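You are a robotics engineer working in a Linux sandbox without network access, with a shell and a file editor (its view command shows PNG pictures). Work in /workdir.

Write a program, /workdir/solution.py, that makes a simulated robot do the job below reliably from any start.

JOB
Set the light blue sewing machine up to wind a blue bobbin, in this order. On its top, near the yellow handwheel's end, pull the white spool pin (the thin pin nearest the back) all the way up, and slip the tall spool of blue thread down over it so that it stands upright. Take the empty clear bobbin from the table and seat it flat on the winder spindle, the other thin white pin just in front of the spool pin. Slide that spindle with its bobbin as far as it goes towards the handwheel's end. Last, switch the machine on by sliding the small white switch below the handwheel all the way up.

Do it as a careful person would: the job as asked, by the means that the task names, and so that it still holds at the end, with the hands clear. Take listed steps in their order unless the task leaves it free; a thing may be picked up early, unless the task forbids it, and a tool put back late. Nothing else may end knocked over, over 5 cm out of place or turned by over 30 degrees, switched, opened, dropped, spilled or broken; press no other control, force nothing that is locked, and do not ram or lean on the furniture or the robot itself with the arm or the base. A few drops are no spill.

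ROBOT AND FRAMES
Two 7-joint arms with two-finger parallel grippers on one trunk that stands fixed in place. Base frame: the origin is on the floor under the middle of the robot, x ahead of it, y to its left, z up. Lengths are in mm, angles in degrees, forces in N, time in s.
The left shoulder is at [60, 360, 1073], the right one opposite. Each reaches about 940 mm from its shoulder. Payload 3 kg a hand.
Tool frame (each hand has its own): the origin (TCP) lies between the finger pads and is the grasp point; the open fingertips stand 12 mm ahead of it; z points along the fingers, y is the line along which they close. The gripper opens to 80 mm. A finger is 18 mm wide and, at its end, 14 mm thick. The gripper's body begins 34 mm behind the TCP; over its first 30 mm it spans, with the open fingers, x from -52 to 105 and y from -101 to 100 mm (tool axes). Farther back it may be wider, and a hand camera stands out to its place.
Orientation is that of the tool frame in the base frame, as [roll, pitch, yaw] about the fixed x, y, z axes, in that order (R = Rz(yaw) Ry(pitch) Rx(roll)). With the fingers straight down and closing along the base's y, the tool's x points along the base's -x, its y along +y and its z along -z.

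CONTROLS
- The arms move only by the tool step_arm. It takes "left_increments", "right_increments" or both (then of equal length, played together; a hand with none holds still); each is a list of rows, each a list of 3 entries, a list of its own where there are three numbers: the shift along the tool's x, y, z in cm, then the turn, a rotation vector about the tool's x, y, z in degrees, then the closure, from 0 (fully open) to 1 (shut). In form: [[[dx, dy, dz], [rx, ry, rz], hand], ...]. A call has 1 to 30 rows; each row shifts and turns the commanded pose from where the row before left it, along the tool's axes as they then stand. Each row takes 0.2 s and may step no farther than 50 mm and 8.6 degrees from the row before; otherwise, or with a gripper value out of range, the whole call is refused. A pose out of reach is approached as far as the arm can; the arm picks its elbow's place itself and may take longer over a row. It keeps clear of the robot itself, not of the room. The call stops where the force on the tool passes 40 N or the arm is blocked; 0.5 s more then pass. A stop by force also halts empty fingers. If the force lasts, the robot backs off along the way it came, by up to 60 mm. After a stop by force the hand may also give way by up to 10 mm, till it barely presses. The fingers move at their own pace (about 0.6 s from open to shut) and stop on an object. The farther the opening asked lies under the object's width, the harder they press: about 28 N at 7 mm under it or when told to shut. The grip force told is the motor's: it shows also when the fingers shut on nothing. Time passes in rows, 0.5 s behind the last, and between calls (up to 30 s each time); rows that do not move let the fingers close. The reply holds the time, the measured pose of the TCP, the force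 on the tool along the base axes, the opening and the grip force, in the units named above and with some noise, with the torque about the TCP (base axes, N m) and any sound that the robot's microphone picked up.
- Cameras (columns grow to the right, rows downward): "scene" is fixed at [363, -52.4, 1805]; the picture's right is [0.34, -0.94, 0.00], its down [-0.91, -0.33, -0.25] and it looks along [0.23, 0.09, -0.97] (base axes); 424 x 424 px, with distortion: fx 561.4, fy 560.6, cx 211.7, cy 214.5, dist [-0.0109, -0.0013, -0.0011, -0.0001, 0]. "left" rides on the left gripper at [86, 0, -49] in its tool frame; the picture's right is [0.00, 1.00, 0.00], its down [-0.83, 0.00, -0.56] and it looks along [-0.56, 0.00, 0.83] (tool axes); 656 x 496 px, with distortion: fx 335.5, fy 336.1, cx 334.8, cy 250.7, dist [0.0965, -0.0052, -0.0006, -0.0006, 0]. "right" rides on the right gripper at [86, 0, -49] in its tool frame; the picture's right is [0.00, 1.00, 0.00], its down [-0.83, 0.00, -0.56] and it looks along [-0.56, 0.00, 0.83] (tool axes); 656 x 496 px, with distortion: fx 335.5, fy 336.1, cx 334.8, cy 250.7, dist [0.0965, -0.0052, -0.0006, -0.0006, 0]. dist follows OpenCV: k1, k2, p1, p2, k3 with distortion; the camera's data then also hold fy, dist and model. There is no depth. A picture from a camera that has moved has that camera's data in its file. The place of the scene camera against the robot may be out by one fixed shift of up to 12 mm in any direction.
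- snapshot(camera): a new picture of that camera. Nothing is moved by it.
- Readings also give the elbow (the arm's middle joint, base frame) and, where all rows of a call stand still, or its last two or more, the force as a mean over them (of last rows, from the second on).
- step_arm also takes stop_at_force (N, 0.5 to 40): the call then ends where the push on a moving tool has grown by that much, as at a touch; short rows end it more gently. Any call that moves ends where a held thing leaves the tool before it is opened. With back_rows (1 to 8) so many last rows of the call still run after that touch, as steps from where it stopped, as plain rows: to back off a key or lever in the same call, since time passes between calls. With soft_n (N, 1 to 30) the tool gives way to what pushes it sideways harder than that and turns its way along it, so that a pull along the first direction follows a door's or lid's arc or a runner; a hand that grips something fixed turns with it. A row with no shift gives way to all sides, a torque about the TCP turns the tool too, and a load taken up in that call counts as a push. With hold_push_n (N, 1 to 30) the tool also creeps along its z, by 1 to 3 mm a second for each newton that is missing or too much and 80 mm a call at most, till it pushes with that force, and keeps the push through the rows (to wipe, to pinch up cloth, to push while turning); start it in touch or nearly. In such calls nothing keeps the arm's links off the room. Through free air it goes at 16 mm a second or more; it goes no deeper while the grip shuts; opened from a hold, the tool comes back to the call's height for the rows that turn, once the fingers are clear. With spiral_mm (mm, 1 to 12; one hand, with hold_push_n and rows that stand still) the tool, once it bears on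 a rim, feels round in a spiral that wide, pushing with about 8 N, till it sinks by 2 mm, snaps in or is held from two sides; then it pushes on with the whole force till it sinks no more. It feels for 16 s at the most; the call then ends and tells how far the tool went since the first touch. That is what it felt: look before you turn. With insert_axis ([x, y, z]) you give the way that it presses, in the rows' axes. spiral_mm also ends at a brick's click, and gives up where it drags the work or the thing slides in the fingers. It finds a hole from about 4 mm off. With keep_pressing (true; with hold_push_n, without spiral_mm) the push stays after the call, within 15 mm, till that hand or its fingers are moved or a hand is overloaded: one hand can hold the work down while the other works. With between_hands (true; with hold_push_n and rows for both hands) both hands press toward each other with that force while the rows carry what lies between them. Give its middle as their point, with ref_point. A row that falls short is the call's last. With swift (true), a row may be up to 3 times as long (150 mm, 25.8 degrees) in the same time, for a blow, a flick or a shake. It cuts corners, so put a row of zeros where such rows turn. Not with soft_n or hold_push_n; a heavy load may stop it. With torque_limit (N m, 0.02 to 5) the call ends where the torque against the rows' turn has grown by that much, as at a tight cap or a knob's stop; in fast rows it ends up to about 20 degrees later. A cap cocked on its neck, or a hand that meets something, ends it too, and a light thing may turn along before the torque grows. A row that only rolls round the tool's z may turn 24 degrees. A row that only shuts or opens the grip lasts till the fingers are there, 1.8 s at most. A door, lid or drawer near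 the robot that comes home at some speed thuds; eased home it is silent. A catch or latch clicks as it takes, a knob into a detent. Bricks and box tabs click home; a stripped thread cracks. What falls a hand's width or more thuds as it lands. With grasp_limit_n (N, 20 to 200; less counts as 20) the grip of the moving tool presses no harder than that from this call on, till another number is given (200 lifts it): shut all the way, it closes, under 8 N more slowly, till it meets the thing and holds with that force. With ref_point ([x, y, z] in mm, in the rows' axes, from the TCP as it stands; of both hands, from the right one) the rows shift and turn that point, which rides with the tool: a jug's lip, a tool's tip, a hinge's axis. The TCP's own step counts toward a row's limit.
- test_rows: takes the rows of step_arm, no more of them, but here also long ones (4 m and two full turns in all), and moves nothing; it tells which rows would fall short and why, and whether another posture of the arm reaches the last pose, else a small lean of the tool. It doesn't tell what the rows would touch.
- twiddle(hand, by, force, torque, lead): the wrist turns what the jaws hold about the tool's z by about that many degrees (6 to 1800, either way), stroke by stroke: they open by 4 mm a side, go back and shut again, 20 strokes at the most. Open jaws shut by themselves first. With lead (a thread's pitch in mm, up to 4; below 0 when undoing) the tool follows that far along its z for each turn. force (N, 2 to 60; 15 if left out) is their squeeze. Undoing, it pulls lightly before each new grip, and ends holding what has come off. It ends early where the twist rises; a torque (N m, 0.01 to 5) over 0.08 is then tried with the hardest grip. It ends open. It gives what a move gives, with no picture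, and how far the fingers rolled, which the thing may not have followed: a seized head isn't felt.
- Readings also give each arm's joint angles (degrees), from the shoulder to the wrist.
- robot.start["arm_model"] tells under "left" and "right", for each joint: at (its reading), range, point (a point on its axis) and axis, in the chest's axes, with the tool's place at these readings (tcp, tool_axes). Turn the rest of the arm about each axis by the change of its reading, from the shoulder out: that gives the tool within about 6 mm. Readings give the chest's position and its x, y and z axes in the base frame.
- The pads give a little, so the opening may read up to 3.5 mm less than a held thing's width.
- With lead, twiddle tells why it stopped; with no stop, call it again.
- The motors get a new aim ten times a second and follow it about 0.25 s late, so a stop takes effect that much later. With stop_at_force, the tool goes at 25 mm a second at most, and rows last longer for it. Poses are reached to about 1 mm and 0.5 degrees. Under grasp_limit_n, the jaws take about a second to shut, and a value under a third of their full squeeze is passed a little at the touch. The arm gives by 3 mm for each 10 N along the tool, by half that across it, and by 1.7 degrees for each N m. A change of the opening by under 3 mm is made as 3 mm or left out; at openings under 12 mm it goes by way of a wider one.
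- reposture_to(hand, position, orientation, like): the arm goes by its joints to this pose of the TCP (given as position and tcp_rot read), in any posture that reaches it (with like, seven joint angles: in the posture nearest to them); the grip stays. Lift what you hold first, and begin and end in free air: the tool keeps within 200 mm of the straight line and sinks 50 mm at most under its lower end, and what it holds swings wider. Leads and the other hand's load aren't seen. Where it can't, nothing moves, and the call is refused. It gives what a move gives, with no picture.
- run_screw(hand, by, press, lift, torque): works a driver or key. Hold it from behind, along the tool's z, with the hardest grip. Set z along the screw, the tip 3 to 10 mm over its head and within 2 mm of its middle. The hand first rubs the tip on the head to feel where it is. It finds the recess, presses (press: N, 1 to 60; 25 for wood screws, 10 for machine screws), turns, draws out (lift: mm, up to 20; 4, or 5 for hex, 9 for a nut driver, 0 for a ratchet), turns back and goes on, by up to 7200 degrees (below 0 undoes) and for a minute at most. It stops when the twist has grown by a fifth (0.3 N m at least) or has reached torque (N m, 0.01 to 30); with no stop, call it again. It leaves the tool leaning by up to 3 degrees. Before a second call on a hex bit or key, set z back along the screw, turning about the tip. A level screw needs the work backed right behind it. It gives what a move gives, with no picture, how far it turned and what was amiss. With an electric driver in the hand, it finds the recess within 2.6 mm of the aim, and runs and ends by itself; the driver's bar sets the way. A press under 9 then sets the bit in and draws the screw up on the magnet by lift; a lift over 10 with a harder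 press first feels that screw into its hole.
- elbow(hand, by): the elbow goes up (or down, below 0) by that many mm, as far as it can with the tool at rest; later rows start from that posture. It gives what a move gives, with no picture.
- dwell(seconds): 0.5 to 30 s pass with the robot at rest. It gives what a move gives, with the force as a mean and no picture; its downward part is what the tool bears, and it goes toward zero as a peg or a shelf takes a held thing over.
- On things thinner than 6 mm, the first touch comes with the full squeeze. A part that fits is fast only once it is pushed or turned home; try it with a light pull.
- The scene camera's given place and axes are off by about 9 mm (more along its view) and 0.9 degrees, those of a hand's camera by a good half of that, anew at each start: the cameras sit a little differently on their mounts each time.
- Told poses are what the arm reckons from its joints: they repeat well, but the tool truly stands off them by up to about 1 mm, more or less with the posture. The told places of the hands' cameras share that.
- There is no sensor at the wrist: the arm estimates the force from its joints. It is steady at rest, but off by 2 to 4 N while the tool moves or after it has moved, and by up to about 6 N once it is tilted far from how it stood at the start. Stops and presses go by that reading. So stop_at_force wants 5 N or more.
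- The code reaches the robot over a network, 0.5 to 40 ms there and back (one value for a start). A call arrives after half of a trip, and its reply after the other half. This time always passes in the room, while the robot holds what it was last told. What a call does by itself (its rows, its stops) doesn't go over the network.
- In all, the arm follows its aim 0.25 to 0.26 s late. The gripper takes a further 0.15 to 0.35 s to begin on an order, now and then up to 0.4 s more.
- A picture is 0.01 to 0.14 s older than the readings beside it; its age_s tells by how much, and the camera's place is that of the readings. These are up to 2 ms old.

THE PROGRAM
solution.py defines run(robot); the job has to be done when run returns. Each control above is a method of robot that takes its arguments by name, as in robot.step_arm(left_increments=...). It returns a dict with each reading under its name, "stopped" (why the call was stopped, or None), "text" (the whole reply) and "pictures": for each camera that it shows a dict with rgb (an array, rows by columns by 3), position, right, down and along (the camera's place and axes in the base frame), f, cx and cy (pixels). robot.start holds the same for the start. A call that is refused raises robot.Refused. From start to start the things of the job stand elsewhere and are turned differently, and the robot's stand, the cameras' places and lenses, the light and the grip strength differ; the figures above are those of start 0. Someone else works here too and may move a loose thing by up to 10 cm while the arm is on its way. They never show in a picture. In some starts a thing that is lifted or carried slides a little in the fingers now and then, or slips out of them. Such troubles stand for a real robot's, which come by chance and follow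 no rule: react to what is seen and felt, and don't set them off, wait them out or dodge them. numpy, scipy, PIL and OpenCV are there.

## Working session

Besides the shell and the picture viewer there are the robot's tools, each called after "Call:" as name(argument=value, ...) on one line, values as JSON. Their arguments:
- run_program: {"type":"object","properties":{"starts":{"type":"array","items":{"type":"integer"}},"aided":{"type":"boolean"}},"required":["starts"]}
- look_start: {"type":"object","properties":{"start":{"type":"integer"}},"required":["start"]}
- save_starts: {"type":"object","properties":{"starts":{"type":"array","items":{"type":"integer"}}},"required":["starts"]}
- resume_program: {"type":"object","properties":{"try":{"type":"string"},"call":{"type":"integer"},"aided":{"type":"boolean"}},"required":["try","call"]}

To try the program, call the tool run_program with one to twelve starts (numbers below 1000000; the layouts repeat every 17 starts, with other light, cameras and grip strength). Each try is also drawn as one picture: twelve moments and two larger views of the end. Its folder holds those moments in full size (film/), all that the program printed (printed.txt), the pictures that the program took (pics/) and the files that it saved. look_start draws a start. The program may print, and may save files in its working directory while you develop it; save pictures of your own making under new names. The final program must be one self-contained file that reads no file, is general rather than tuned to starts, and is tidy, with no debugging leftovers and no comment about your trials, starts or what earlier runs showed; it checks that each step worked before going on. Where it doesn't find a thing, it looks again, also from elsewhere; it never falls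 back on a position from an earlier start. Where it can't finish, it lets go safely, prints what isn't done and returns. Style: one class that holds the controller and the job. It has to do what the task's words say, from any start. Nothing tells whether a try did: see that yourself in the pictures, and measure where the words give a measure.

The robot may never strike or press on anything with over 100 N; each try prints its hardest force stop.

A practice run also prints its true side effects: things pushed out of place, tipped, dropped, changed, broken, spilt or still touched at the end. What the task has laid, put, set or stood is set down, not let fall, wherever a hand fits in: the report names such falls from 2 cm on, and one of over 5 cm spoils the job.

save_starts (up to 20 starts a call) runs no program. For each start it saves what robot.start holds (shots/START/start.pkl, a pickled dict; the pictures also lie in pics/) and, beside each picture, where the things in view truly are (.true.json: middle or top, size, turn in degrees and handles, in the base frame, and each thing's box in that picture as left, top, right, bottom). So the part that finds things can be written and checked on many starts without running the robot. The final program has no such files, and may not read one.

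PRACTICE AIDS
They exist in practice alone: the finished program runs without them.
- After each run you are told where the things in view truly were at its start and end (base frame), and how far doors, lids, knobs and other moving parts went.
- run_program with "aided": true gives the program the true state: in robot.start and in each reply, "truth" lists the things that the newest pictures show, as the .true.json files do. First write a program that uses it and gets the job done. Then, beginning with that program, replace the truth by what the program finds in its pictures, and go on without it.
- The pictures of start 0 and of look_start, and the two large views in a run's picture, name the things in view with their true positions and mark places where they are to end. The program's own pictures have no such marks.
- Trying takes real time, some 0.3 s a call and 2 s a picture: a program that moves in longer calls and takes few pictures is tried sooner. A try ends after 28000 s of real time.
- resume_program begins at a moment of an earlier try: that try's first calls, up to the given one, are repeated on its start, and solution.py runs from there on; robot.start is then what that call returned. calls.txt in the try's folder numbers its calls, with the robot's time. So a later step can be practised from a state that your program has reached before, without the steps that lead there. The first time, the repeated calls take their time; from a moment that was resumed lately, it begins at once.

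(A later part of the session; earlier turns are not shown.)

Call:
run_program(starts=[13,14,17,18,19,20,21,22])

```text
start 13: the program ran to its end; ended at 216 s after 158 calls; force stops 0; side effects: none; picture: runs/016_start13/film.png
truly, at the start (base frame, mm): spool pin middle [650.0, -217.0, 978.0], slid to -0.0 (shut 0.0, open 32.0); thread spool middle [628.0, 70.0, 772.0], turned 57.0 degrees; spool pin seat top [650.0, -217.0, 986.0], turned -180.0 degrees; empty bobbin middle [775.0, 85.0, 756.0], turned 36.0 degrees; winder spindle seat top [630.0, -194.0, 990.0], turned -180.0 degrees; power switch middle [587.0, -159.0, 853.0], slid to -0.0 (shut 0.0, open 10.0); winder spindle middle [630.0, -194.0, 995.0], turned to -0.0 degrees (shut 0.0, open 360.0); handwheel middle [580.0, -187.0, 940.0], turned to -0.0 degrees (shut 0.0, open 360.0); stitch dial middle [726.0, -130.0, 947.0], turned to 40.0 degrees (shut 0.0, open 280.0); sewing machine middle [727.0, -187.0, 875.0], turned -180.0 degrees; thread spool middle [575.0, 90.0, 772.0], turned 180.0 degrees; tension dial middle [783.0, -146.0, 954.0], turned to 80.0 degrees (shut 0.0, open 160.0); reverse lever middle [645.0, -137.0, 851.0], slid to -0.0 (shut 0.0, open 12.0); power plug middle [580.0, -207.0, 802.0], turned -90.0 degrees; pedal tread middle [509.0, -33.0, 772.0], turned to -0.0 degrees (shut 0.0, open 7.0); presser foot lever middle [799.0, -259.0, 885.0], turned to -0.0 degrees (shut 0.0, open 55.0)
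truly, at the end (base frame, mm): spool pin middle [650.0, -217.0, 1010.0], slid to 31.8 (shut 0.0, open 32.0); thread spool middle [650.0, -217.0, 1008.0], turned -164.0 degrees; spool pin seat top [650.0, -217.0, 986.0], turned 180.0 degrees; empty bobbin middle [625.0, -194.0, 996.0], turned 99.0 degrees; winder spindle seat top [624.0, -194.0, 990.0], turned 180.0 degrees; power switch middle [587.0, -159.0, 863.0], slid to 10.0 (shut 0.0, open 10.0); winder spindle middle [624.0, -194.0, 995.0], turned to -0.9 degrees (shut 0.0, open 360.0); handwheel middle [580.0, -187.0, 940.0], turned to -0.0 degrees (shut 0.0, open 360.0); stitch dial middle [726.0, -130.0, 947.0], turned to 40.0 degrees (shut 0.0, open 280.0); power plug middle [580.0, -207.0, 802.0], turned -90.0 degrees; sewing machine middle [727.0, -186.0, 875.0], turned 180.0 degrees
truly, parts that move: spool pin slides from 0 (shut) to 32 (open) mm: -0 at the start, -0 to 32 on the way, 31.8 at the end; power switch slides from 0 (shut) to 10 (open) mm: -0 at the start, -0 to 10 on the way, 10 at the end; winder spindle turns from 0 (shut) to 360 (open) degrees: -0 at the start, -0.9 to 0.2 on the way, -0.9 at the end; handwheel turns from 0 (shut) to 360 (open) degrees: -0 at the start, -0 to -0 on the way, -0 at the end; stitch dial turns from 0 (shut) to 280 (open) degrees: 40 at the start, 40 to 40 on the way, 40 at the end; tension dial turns from 0 (shut) to 160 (open) degrees: 80 at the start, 80 to 80 on the way, 80 at the end; reverse lever slides from 0 (shut) to 12 (open) mm: -0 at the start, -0 to -0 on the way, -0 at the end; pedal tread turns from 0 (shut) to 7 (open) degrees: -0 at the start, -0 to -0 on the way, -0 at the end

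start 14: the program ran to its end; ended at 368 s after 248 calls; force stops 0; side effects: none; picture: runs/016_start14/film.png
truly, at the start (base frame, mm): spool pin middle [650.0, -167.0, 978.0], slid to -0.0 (shut 0.0, open 32.0); thread spool middle [635.0, 100.0, 772.0], turned -180.0 degrees; spool pin seat top [650.0, -167.0, 986.0], turned -180.0 degrees; empty bobbin middle [763.0, 130.0, 756.0], turned 142.0 degrees; winder spindle seat top [630.0, -144.0, 990.0], turned -180.0 degrees; power switch middle [587.0, -109.0, 853.0], slid to -0.0 (shut 0.0, open 10.0); winder spindle middle [630.0, -144.0, 995.0], turned to -0.0 degrees (shut 0.0, open 360.0); handwheel middle [580.0, -137.0, 940.0], turned to -0.0 degrees (shut 0.0, open 360.0); stitch dial middle [726.0, -80.0, 947.0], turned to 40.0 degrees (shut 0.0, open 280.0); tension dial middle [783.0, -96.0, 954.0], turned to 80.0 degrees (shut 0.0, open 160.0); power plug middle [580.0, -157.0, 802.0], turned -90.0 degrees; sewing machine middle [727.0, -137.0, 875.0], turned -180.0 degrees; pedal plug middle [582.0, -115.0, 809.0], turned -90.0 degrees; reverse lever middle [645.0, -87.0, 851.0], slid to -0.0 (shut 0.0, open 12.0); pedal cord middle [466.0, -178.0, 753.0]; thread spool middle [575.0, 140.0, 772.0], turned 180.0 degrees
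truly, at the end (base frame, mm): thread spool middle [651.0, -167.0, 1008.0], turned 33.0 degrees; spool pin seat top [650.0, -167.0, 986.0], turned -180.0 degrees; empty bobbin middle [624.0, -144.0, 996.0], turned -157.0 degrees; winder spindle seat top [624.0, -144.0, 990.0], turned -180.0 degrees; power switch middle [587.0, -109.0, 863.0], slid to 10.0 (shut 0.0, open 10.0); winder spindle middle [624.0, -144.0, 995.0], turned to -8.2 degrees (shut 0.0, open 360.0); handwheel middle [580.0, -137.0, 940.0], turned to 0.0 degrees (shut 0.0, open 360.0); button dish middle [340.0, 340.0, 760.0], turned -180.0 degrees
truly, parts that move: spool pin slides from 0 (shut) to 32 (open) mm: -0 at the start, -0 to 32 on the way, 32 at the end; power switch slides from 0 (shut) to 10 (open) mm: -0 at the start, -0 to 10 on the way, 10 at the end; winder spindle turns from 0 (shut) to 360 (open) degrees: -0 at the start, -9.5 to 4.9 on the way, -8.2 at the end; handwheel turns from 0 (shut) to 360 (open) degrees: -0 at the start, -0 to -0 on the way, 0 at the end; stitch dial turns from 0 (shut) to 280 (open) degrees: 40 at the start, 40 to 40 on the way, 40 at the end; tension dial turns from 0 (shut) to 160 (open) degrees: 80 at the start, 80 to 80 on the way, 80 at the end; reverse lever slides from 0 (shut) to 12 (open) mm: -0 at the start, -0 to -0 on the way, -0 at the end; presser foot lever turns from 0 (shut) to 55 (open) degrees: -0 at the start, -0 to -0 on the way, -0 at the end
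68 Setback: the blue spool slipped out
79 Setback: the right arm can't reach its aim
94 Setback: the spool pushed the pin down

start 17: the program ran to its end; ended at 212 s after 161 calls; force stops 0; side effects: none; picture: runs/016_start17/film.png
truly, at the start (base frame, mm): spool pin middle [650.0, -117.0, 978.0], slid to -0.0 (shut 0.0, open 32.0); thread spool middle [645.0, 151.0, 772.0], turned 108.0 degrees; spool pin seat top [650.0, -117.0, 986.0], turned 180.0 degrees; empty bobbin middle [745.0, 207.0, 756.0], turned 53.0 degrees; winder spindle seat top [630.0, -94.0, 990.0], turned 180.0 degrees; power switch middle [587.0, -59.0, 853.0], slid to -0.0 (shut 0.0, open 10.0); winder spindle middle [630.0, -94.0, 995.0], turned to -0.0 degrees (shut 0.0, open 360.0); handwheel middle [580.0, -87.0, 940.0], turned to -0.0 degrees (shut 0.0, open 360.0); stitch dial middle [726.0, -31.0, 947.0], turned to 40.0 degrees (shut 0.0, open 280.0); reverse lever middle [644.0, -37.0, 851.0], slid to -0.0 (shut 0.0, open 12.0); tension dial middle [783.0, -46.0, 954.0], turned to 80.0 degrees (shut 0.0, open 160.0); thread spool middle [575.0, 190.0, 772.0], turned 180.0 degrees; pedal tread middle [509.0, 67.0, 772.0], turned to -0.0 degrees (shut 0.0, open 7.0); foot pedal middle [506.0, 63.0, 761.0], turned 147.0 degrees; sewing machine middle [727.0, -87.0, 875.0], turned 180.0 degrees; pedal plug middle [582.0, -65.0, 809.0], turned -90.0 degrees
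truly, at the end (base frame, mm): spool pin middle [650.0, -117.0, 1010.0], slid to 32.0 (shut 0.0, open 32.0); thread spool middle [651.0, -117.0, 1008.0], turned 157.0 degrees; spool pin seat top [650.0, -117.0, 986.0], turned 180.0 degrees; empty bobbin middle [624.0, -93.0, 996.0], turned 94.0 degrees; winder spindle seat top [624.0, -94.0, 990.0], turned 180.0 degrees; power switch middle [587.0, -59.0, 863.0], slid to 10.0 (shut 0.0, open 10.0); winder spindle middle [624.0, -94.0, 995.0], turned to -3.8 degrees (shut 0.0, open 360.0); handwheel middle [580.0, -87.0, 940.0], turned to -0.0 degrees (shut 0.0, open 360.0)
truly, parts that move: spool pin slides from 0 (shut) to 32 (open) mm: -0 at the start, -0 to 32 on the way, 32 at the end; power switch slides from 0 (shut) to 10 (open) mm: -0 at the start, -0 to 10 on the way, 10 at the end; winder spindle turns from 0 (shut) to 360 (open) degrees: -0 at the start, -3.8 to 4.2 on the way, -3.8 at the end; handwheel turns from 0 (shut) to 360 (open) degrees: -0 at the start, -0 to -0 on the way, -0 at the end; stitch dial turns from 0 (shut) to 280 (open) degrees: 40 at the start, 40 to 40 on the way, 40 at the end; reverse lever slides from 0 (shut) to 12 (open) mm: -0 at the start, -0 to -0 on the way, -0 at the end; tension dial turns from 0 (shut) to 160 (open) degrees: 80 at the start, 80 to 80 on the way, 80 at the end; pedal tread turns from 0 (shut) to 7 (open) degrees: -0 at the start, -0 to -0 on the way, -0 at the end

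start 18: the program ran to its end; ended at 219 s after 166 calls; force stops 0; side effects: none; picture: runs/016_start18/film.png
truly, at the start (base frame, mm): spool pin middle [650.0, -217.0, 978.0], slid to -0.0 (shut 0.0, open 32.0); thread spool middle [638.0, 41.0, 772.0], turned -25.0 degrees; spool pin seat top [650.0, -217.0, 986.0], turned -180.0 degrees; empty bobbin middle [746.0, 101.0, 756.0], turned 38.0 degrees; winder spindle seat top [630.0, -194.0, 990.0], turned -180.0 degrees; power switch middle [587.0, -159.0, 853.0], slid to -0.0 (shut 0.0, open 10.0); winder spindle middle [630.0, -194.0, 995.0], turned to -0.0 degrees (shut 0.0, open 360.0); handwheel middle [580.0, -187.0, 940.0], turned to -0.0 degrees (shut 0.0, open 360.0); stitch dial middle [726.0, -130.0, 947.0], turned to 40.0 degrees (shut 0.0, open 280.0); tension dial middle [783.0, -146.0, 954.0], turned to 80.0 degrees (shut 0.0, open 160.0); sewing machine middle [727.0, -187.0, 875.0], turned -180.0 degrees; reverse lever middle [645.0, -137.0, 851.0], slid to -0.0 (shut 0.0, open 12.0); presser foot lever middle [799.0, -259.0, 885.0], turned to -0.0 degrees (shut 0.0, open 55.0)
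truly, at the end (base frame, mm): spool pin middle [650.0, -217.0, 1010.0], slid to 31.9 (shut 0.0, open 32.0); thread spool middle [651.0, -217.0, 1008.0], turned -41.0 degrees; spool pin seat top [650.0, -217.0, 986.0], turned -180.0 degrees; empty bobbin middle [624.0, -194.0, 996.0], turned 3.0 degrees; winder spindle seat top [624.0, -194.0, 990.0], turned -180.0 degrees; power switch middle [587.0, -159.0, 863.0], slid to 10.0 (shut 0.0, open 10.0); winder spindle middle [624.0, -194.0, 995.0], turned to 2.7 degrees (shut 0.0, open 360.0); handwheel middle [580.0, -187.0, 940.0], turned to -0.0 degrees (shut 0.0, open 360.0); stitch dial middle [726.0, -130.0, 947.0], turned to 40.0 degrees (shut 0.0, open 280.0); power plug middle [580.0, -207.0, 802.0], turned -90.0 degrees; sewing machine middle [727.0, -187.0, 875.0], turned -180.0 degrees
truly, parts that move: spool pin slides from 0 (shut) to 32 (open) mm: -0 at the start, -0 to 32 on the way, 31.9 at the end; power switch slides from 0 (shut) to 10 (open) mm: -0 at the start, -0 to 10 on the way, 10 at the end; winder spindle turns from 0 (shut) to 360 (open) degrees: -0 at the start, -0.2 to 8.8 on the way, 2.7 at the end; handwheel turns from 0 (shut) to 360 (open) degrees: -0 at the start, -0 to -0 on the way, -0 at the end; stitch dial turns from 0 (shut) to 280 (open) degrees: 40 at the start, 40 to 40 on the way, 40 at the end; tension dial turns from 0 (shut) to 160 (open) degrees: 80 at the start, 80 to 80 on the way, 80 at the end; reverse lever slides from 0 (shut) to 12 (open) mm: -0 at the start, -0 to -0 on the way, -0 at the end; presser foot lever turns from 0 (shut) to 55 (open) degrees: -0 at the start, -0 to -0 on the way, -0 at the end

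start 19: the program ran to its end; ended at 333 s after 238 calls; force stops 0; side effects: none; picture: runs/016_start19/film.png
truly, at the start (base frame, mm): spool pin middle [650.0, -217.0, 978.0], slid to -0.0 (shut 0.0, open 32.0); thread spool middle [635.0, 50.0, 772.0], turned 180.0 degrees; spool pin seat top [650.0, -217.0, 986.0], turned 180.0 degrees; empty bobbin middle [747.0, 117.0, 756.0], turned -45.0 degrees; winder spindle seat top [630.0, -194.0, 990.0], turned 180.0 degrees; power switch middle [587.0, -159.0, 853.0], slid to -0.0 (shut 0.0, open 10.0); winder spindle middle [630.0, -194.0, 995.0], turned to -0.0 degrees (shut 0.0, open 360.0); handwheel middle [580.0, -187.0, 940.0], turned to -0.0 degrees (shut 0.0, open 360.0); stitch dial middle [726.0, -131.0, 947.0], turned to 40.0 degrees (shut 0.0, open 280.0); sewing machine middle [727.0, -187.0, 875.0], turned 180.0 degrees; reverse lever middle [644.0, -137.0, 851.0], slid to -0.0 (shut 0.0, open 12.0); power plug middle [580.0, -207.0, 802.0], turned -90.0 degrees; pedal plug middle [582.0, -165.0, 809.0], turned -90.0 degrees; tension dial middle [783.0, -146.0, 954.0], turned to 80.0 degrees (shut 0.0, open 160.0); pedal cord middle [466.0, -228.0, 753.0]
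truly, at the end (base frame, mm): spool pin middle [650.0, -217.0, 1010.0], slid to 31.9 (shut 0.0, open 32.0); thread spool middle [649.0, -217.0, 1008.0], turned 156.0 degrees; spool pin seat top [650.0, -217.0, 986.0], turned 180.0 degrees; empty bobbin middle [624.0, -194.0, 996.0], turned -105.0 degrees; winder spindle seat top [624.0, -194.0, 990.0], turned 180.0 degrees; power switch middle [587.0, -159.0, 863.0], slid to 10.0 (shut 0.0, open 10.0); winder spindle middle [624.0, -194.0, 995.0], turned to 10.5 degrees (shut 0.0, open 360.0); handwheel middle [580.0, -187.0, 940.0], turned to 0.0 degrees (shut 0.0, open 360.0); stitch dial middle [726.0, -131.0, 947.0], turned to 40.0 degrees (shut 0.0, open 280.0); power plug middle [579.0, -207.0, 802.0], turned -90.0 degrees; sewing machine middle [727.0, -187.0, 875.0], turned 180.0 degrees
truly, parts that move: spool pin slides from 0 (shut) to 32 (open) mm: -0 at the start, -0 to 32 on the way, 31.9 at the end; power switch slides from 0 (shut) to 10 (open) mm: -0 at the start, -0 to 10 on the way, 10 at the end; winder spindle turns from 0 (shut) to 360 (open) degrees: -0 at the start, -0 to 10.6 on the way, 10.5 at the end; handwheel turns from 0 (shut) to 360 (open) degrees: -0 at the start, -0 to -0 on the way, 0 at the end; stitch dial turns from 0 (shut) to 280 (open) degrees: 40 at the start, 40 to 40 on the way, 40 at the end; reverse lever slides from 0 (shut) to 12 (open) mm: -0 at the start, -0 to -0 on the way, -0 at the end; tension dial turns from 0 (shut) to 160 (open) degrees: 80 at the start, 80 to 80 on the way, 80 at the end; presser foot lever turns from 0 (shut) to 55 (open) degrees: -0 at the start, -0 to -0 on the way, -0 at the end
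78 Setback: the blue spool doesn't go down onto its seat

start 20: the program ran to its end; ended at 222 s after 164 calls; force stops 0; side effects: none; picture: runs/016_start20/film.png
truly, at the start (base frame, mm): spool pin middle [650.0, -167.0, 978.0], slid to -0.0 (shut 0.0, open 32.0); thread spool middle [618.0, 111.0, 772.0], turned -97.0 degrees; spool pin seat top [650.0, -167.0, 986.0], turned 180.0 degrees; empty bobbin middle [768.0, 159.0, 756.0], turned -176.0 degrees; winder spindle seat top [630.0, -144.0, 990.0], turned 180.0 degrees; power switch middle [587.0, -109.0, 853.0], slid to -0.0 (shut 0.0, open 10.0); winder spindle middle [630.0, -144.0, 995.0], turned to -0.0 degrees (shut 0.0, open 360.0); handwheel middle [580.0, -137.0, 940.0], turned to -0.0 degrees (shut 0.0, open 360.0); stitch dial middle [726.0, -81.0, 947.0], turned to 40.0 degrees (shut 0.0, open 280.0); tension dial middle [783.0, -96.0, 954.0], turned to 80.0 degrees (shut 0.0, open 160.0); thread spool middle [575.0, 140.0, 772.0], turned 180.0 degrees; sewing machine middle [727.0, -137.0, 875.0], turned 180.0 degrees; reverse lever middle [644.0, -87.0, 851.0], slid to -0.0 (shut 0.0, open 12.0)
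truly, at the end (base frame, mm): thread spool middle [649.0, -168.0, 1008.0], turned -116.0 degrees; spool pin seat top [650.0, -167.0, 986.0], turned -180.0 degrees; empty bobbin middle [623.0, -144.0, 996.0], turned -128.0 degrees; winder spindle seat top [624.0, -144.0, 990.0], turned -180.0 degrees; power switch middle [587.0, -109.0, 863.0], slid to 10.0 (shut 0.0, open 10.0); winder spindle middle [624.0, -144.0, 995.0], turned to -7.3 degrees (shut 0.0, open 360.0); handwheel middle [580.0, -137.0, 940.0], turned to -0.0 degrees (shut 0.0, open 360.0); button dish middle [340.0, 340.0, 760.0], turned 180.0 degrees
truly, parts that move: spool pin slides from 0 (shut) to 32 (open) mm: -0 at the start, -0 to 32 on the way, 32 at the end; power switch slides from 0 (shut) to 10 (open) mm: -0 at the start, -0 to 10 on the way, 10 at the end; winder spindle turns from 0 (shut) to 360 (open) degrees: -0 at the start, -7.4 to 1.9 on the way, -7.3 at the end; handwheel turns from 0 (shut) to 360 (open) degrees: -0 at the start, -0 to -0 on the way, -0 at the end; stitch dial turns from 0 (shut) to 280 (open) degrees: 40 at the start, 40 to 40 on the way, 40 at the end; tension dial turns from 0 (shut) to 160 (open) degrees: 80 at the start, 80 to 80 on the way, 80 at the end; reverse lever slides from 0 (shut) to 12 (open) mm: -0 at the start, -0 to -0 on the way, -0 at the end; presser foot lever turns from 0 (shut) to 55 (open) degrees: -0 at the start, -0 to -0 on the way, -0 at the end

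start 21: the program ran to its end; ended at 220 s after 161 calls; force stops 0; side effects: none; picture: runs/016_start21/film.png
truly, at the start (base frame, mm): spool pin middle [650.0, -167.0, 978.0], slid to -0.0 (shut 0.0, open 32.0); thread spool middle [635.0, 100.0, 772.0], turned -180.0 degrees; spool pin seat top [650.0, -167.0, 986.0], turned -180.0 degrees; empty bobbin middle [754.0, 131.0, 756.0], turned -52.0 degrees; winder spindle seat top [630.0, -144.0, 990.0], turned -180.0 degrees; power switch middle [587.0, -109.0, 853.0], slid to -0.0 (shut 0.0, open 10.0); winder spindle middle [630.0, -144.0, 995.0], turned to -0.0 degrees (shut 0.0, open 360.0); handwheel middle [580.0, -137.0, 940.0], turned to -0.0 degrees (shut 0.0, open 360.0); stitch dial middle [726.0, -80.0, 947.0], turned to 40.0 degrees (shut 0.0, open 280.0); tension dial middle [783.0, -96.0, 954.0], turned to 80.0 degrees (shut 0.0, open 160.0); thread spool middle [575.0, 140.0, 772.0], turned 180.0 degrees
truly, at the end (base frame, mm): spool pin middle [650.0, -167.0, 1010.0], slid to 31.8 (shut 0.0, open 32.0); thread spool middle [649.0, -166.0, 1008.0], turned 166.0 degrees; spool pin seat top [650.0, -167.0, 986.0], turned -180.0 degrees; empty bobbin middle [624.0, -144.0, 996.0], turned 18.0 degrees; winder spindle seat top [624.0, -144.0, 990.0], turned -180.0 degrees; power switch middle [587.0, -109.0, 863.0], slid to 9.9 (shut 0.0, open 10.0); winder spindle middle [624.0, -144.0, 995.0], turned to -7.1 degrees (shut 0.0, open 360.0); handwheel middle [580.0, -137.0, 940.0], turned to 0.0 degrees (shut 0.0, open 360.0); button dish middle [340.0, 340.0, 760.0], turned -180.0 degrees
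truly, parts that move: spool pin slides from 0 (shut) to 32 (open) mm: -0 at the start, -0 to 32 on the way, 31.8 at the end; power switch slides from 0 (shut) to 10 (open) mm: -0 at the start, -0 to 10 on the way, 9.9 at the end; winder spindle turns from 0 (shut) to 360 (open) degrees: -0 at the start, -12.1 to 0.1 on the way, -7.1 at the end; handwheel turns from 0 (shut) to 360 (open) degrees: -0 at the start, -0 to -0 on the way, 0 at the end; stitch dial turns from 0 (shut) to 280 (open) degrees: 40 at the start, 40 to 40 on the way, 40 at the end; tension dial turns from 0 (shut) to 160 (open) degrees: 80 at the start, 80 to 80 on the way, 80 at the end; reverse lever slides from 0 (shut) to 12 (open) mm: -0 at the start, -0 to -0 on the way, -0 at the end; presser foot lever turns from 0 (shut) to 55 (open) degrees: -0 at the start, -0 to -0 on the way, -0 at the end

start 22: the program ran to its end; ended at 216 s after 158 calls; force stops 0; side effects: none; picture: runs/016_start22/film.png
truly, at the start (base frame, mm): spool pin middle [700.0, -167.0, 978.0], slid to -0.0 (shut 0.0, open 32.0); thread spool middle [671.0, 109.0, 772.0], turned -144.0 degrees; spool pin seat top [700.0, -167.0, 986.0], turned -180.0 degrees; empty bobbin middle [799.0, 128.0, 756.0], turned 141.0 degrees; winder spindle seat top [680.0, -144.0, 990.0], turned -180.0 degrees; power switch middle [637.0, -109.0, 853.0], slid to -0.0 (shut 0.0, open 10.0); winder spindle middle [680.0, -144.0, 995.0], turned to -0.0 degrees (shut 0.0, open 360.0); handwheel middle [630.0, -137.0, 940.0], turned to -0.0 degrees (shut 0.0, open 360.0); stitch dial middle [776.0, -80.0, 947.0], turned to 40.0 degrees (shut 0.0, open 280.0); tension dial middle [833.0, -96.0, 954.0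], turned to 80.0 degrees (shut 0.0, open 160.0); thread spool middle [625.0, 140.0, 772.0], turned 180.0 degrees; reverse lever middle [695.0, -87.0, 851.0], slid to -0.0 (shut 0.0, open 12.0); sewing machine middle [777.0, -137.0, 875.0], turned -180.0 degrees; thread spool middle [750.0, 75.0, 772.0], turned -180.0 degrees; power plug middle [630.0, -157.0, 802.0], turned -90.0 degrees; pedal tread middle [559.0, 17.0, 772.0], turned to -0.0 degrees (shut 0.0, open 7.0)
truly, at the end (base frame, mm): spool pin middle [700.0, -167.0, 1010.0], slid to 32.0 (shut 0.0, open 32.0); thread spool middle [701.0, -168.0, 1008.0], turned -165.0 degrees; spool pin seat top [700.0, -167.0, 986.0], turned 180.0 degrees; empty bobbin middle [674.0, -144.0, 996.0], turned -158.0 degrees; winder spindle seat top [674.0, -144.0, 990.0], turned 180.0 degrees; power switch middle [637.0, -109.0, 863.0], slid to 10.0 (shut 0.0, open 10.0); winder spindle middle [674.0, -144.0, 995.0], turned to -3.2 degrees (shut 0.0, open 360.0); handwheel middle [630.0, -137.0, 940.0], turned to 0.0 degrees (shut 0.0, open 360.0); button dish middle [390.0, 340.0, 760.0], turned -180.0 degrees
truly, parts that move: spool pin slides from 0 (shut) to 32 (open) mm: -0 at the start, -0 to 32 on the way, 32 at the end; power switch slides from 0 (shut) to 10 (open) mm: -0 at the start, -0 to 10 on the way, 10 at the end; winder spindle turns from 0 (shut) to 360 (open) degrees: -0 at the start, -3.2 to 0.4 on the way, -3.2 at the end; handwheel turns from 0 (shut) to 360 (open) degrees: -0 at the start, -0 to -0 on the way, 0 at the end; stitch dial turns from 0 (shut) to 280 (open) degrees: 40 at the start, 40 to 40 on the way, 40 at the end; tension dial turns from 0 (shut) to 160 (open) degrees: 80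 at the start, 80 to 80 on the way, 80 at the end; reverse lever slides from 0 (shut) to 12 (open) mm: -0 at the start, -0 to -0 on the way, -0 at the end; pedal tread turns from 0 (shut) to 7 (open) degrees: -0 at the start, -0 to -0 on the way, -0 at the end
```

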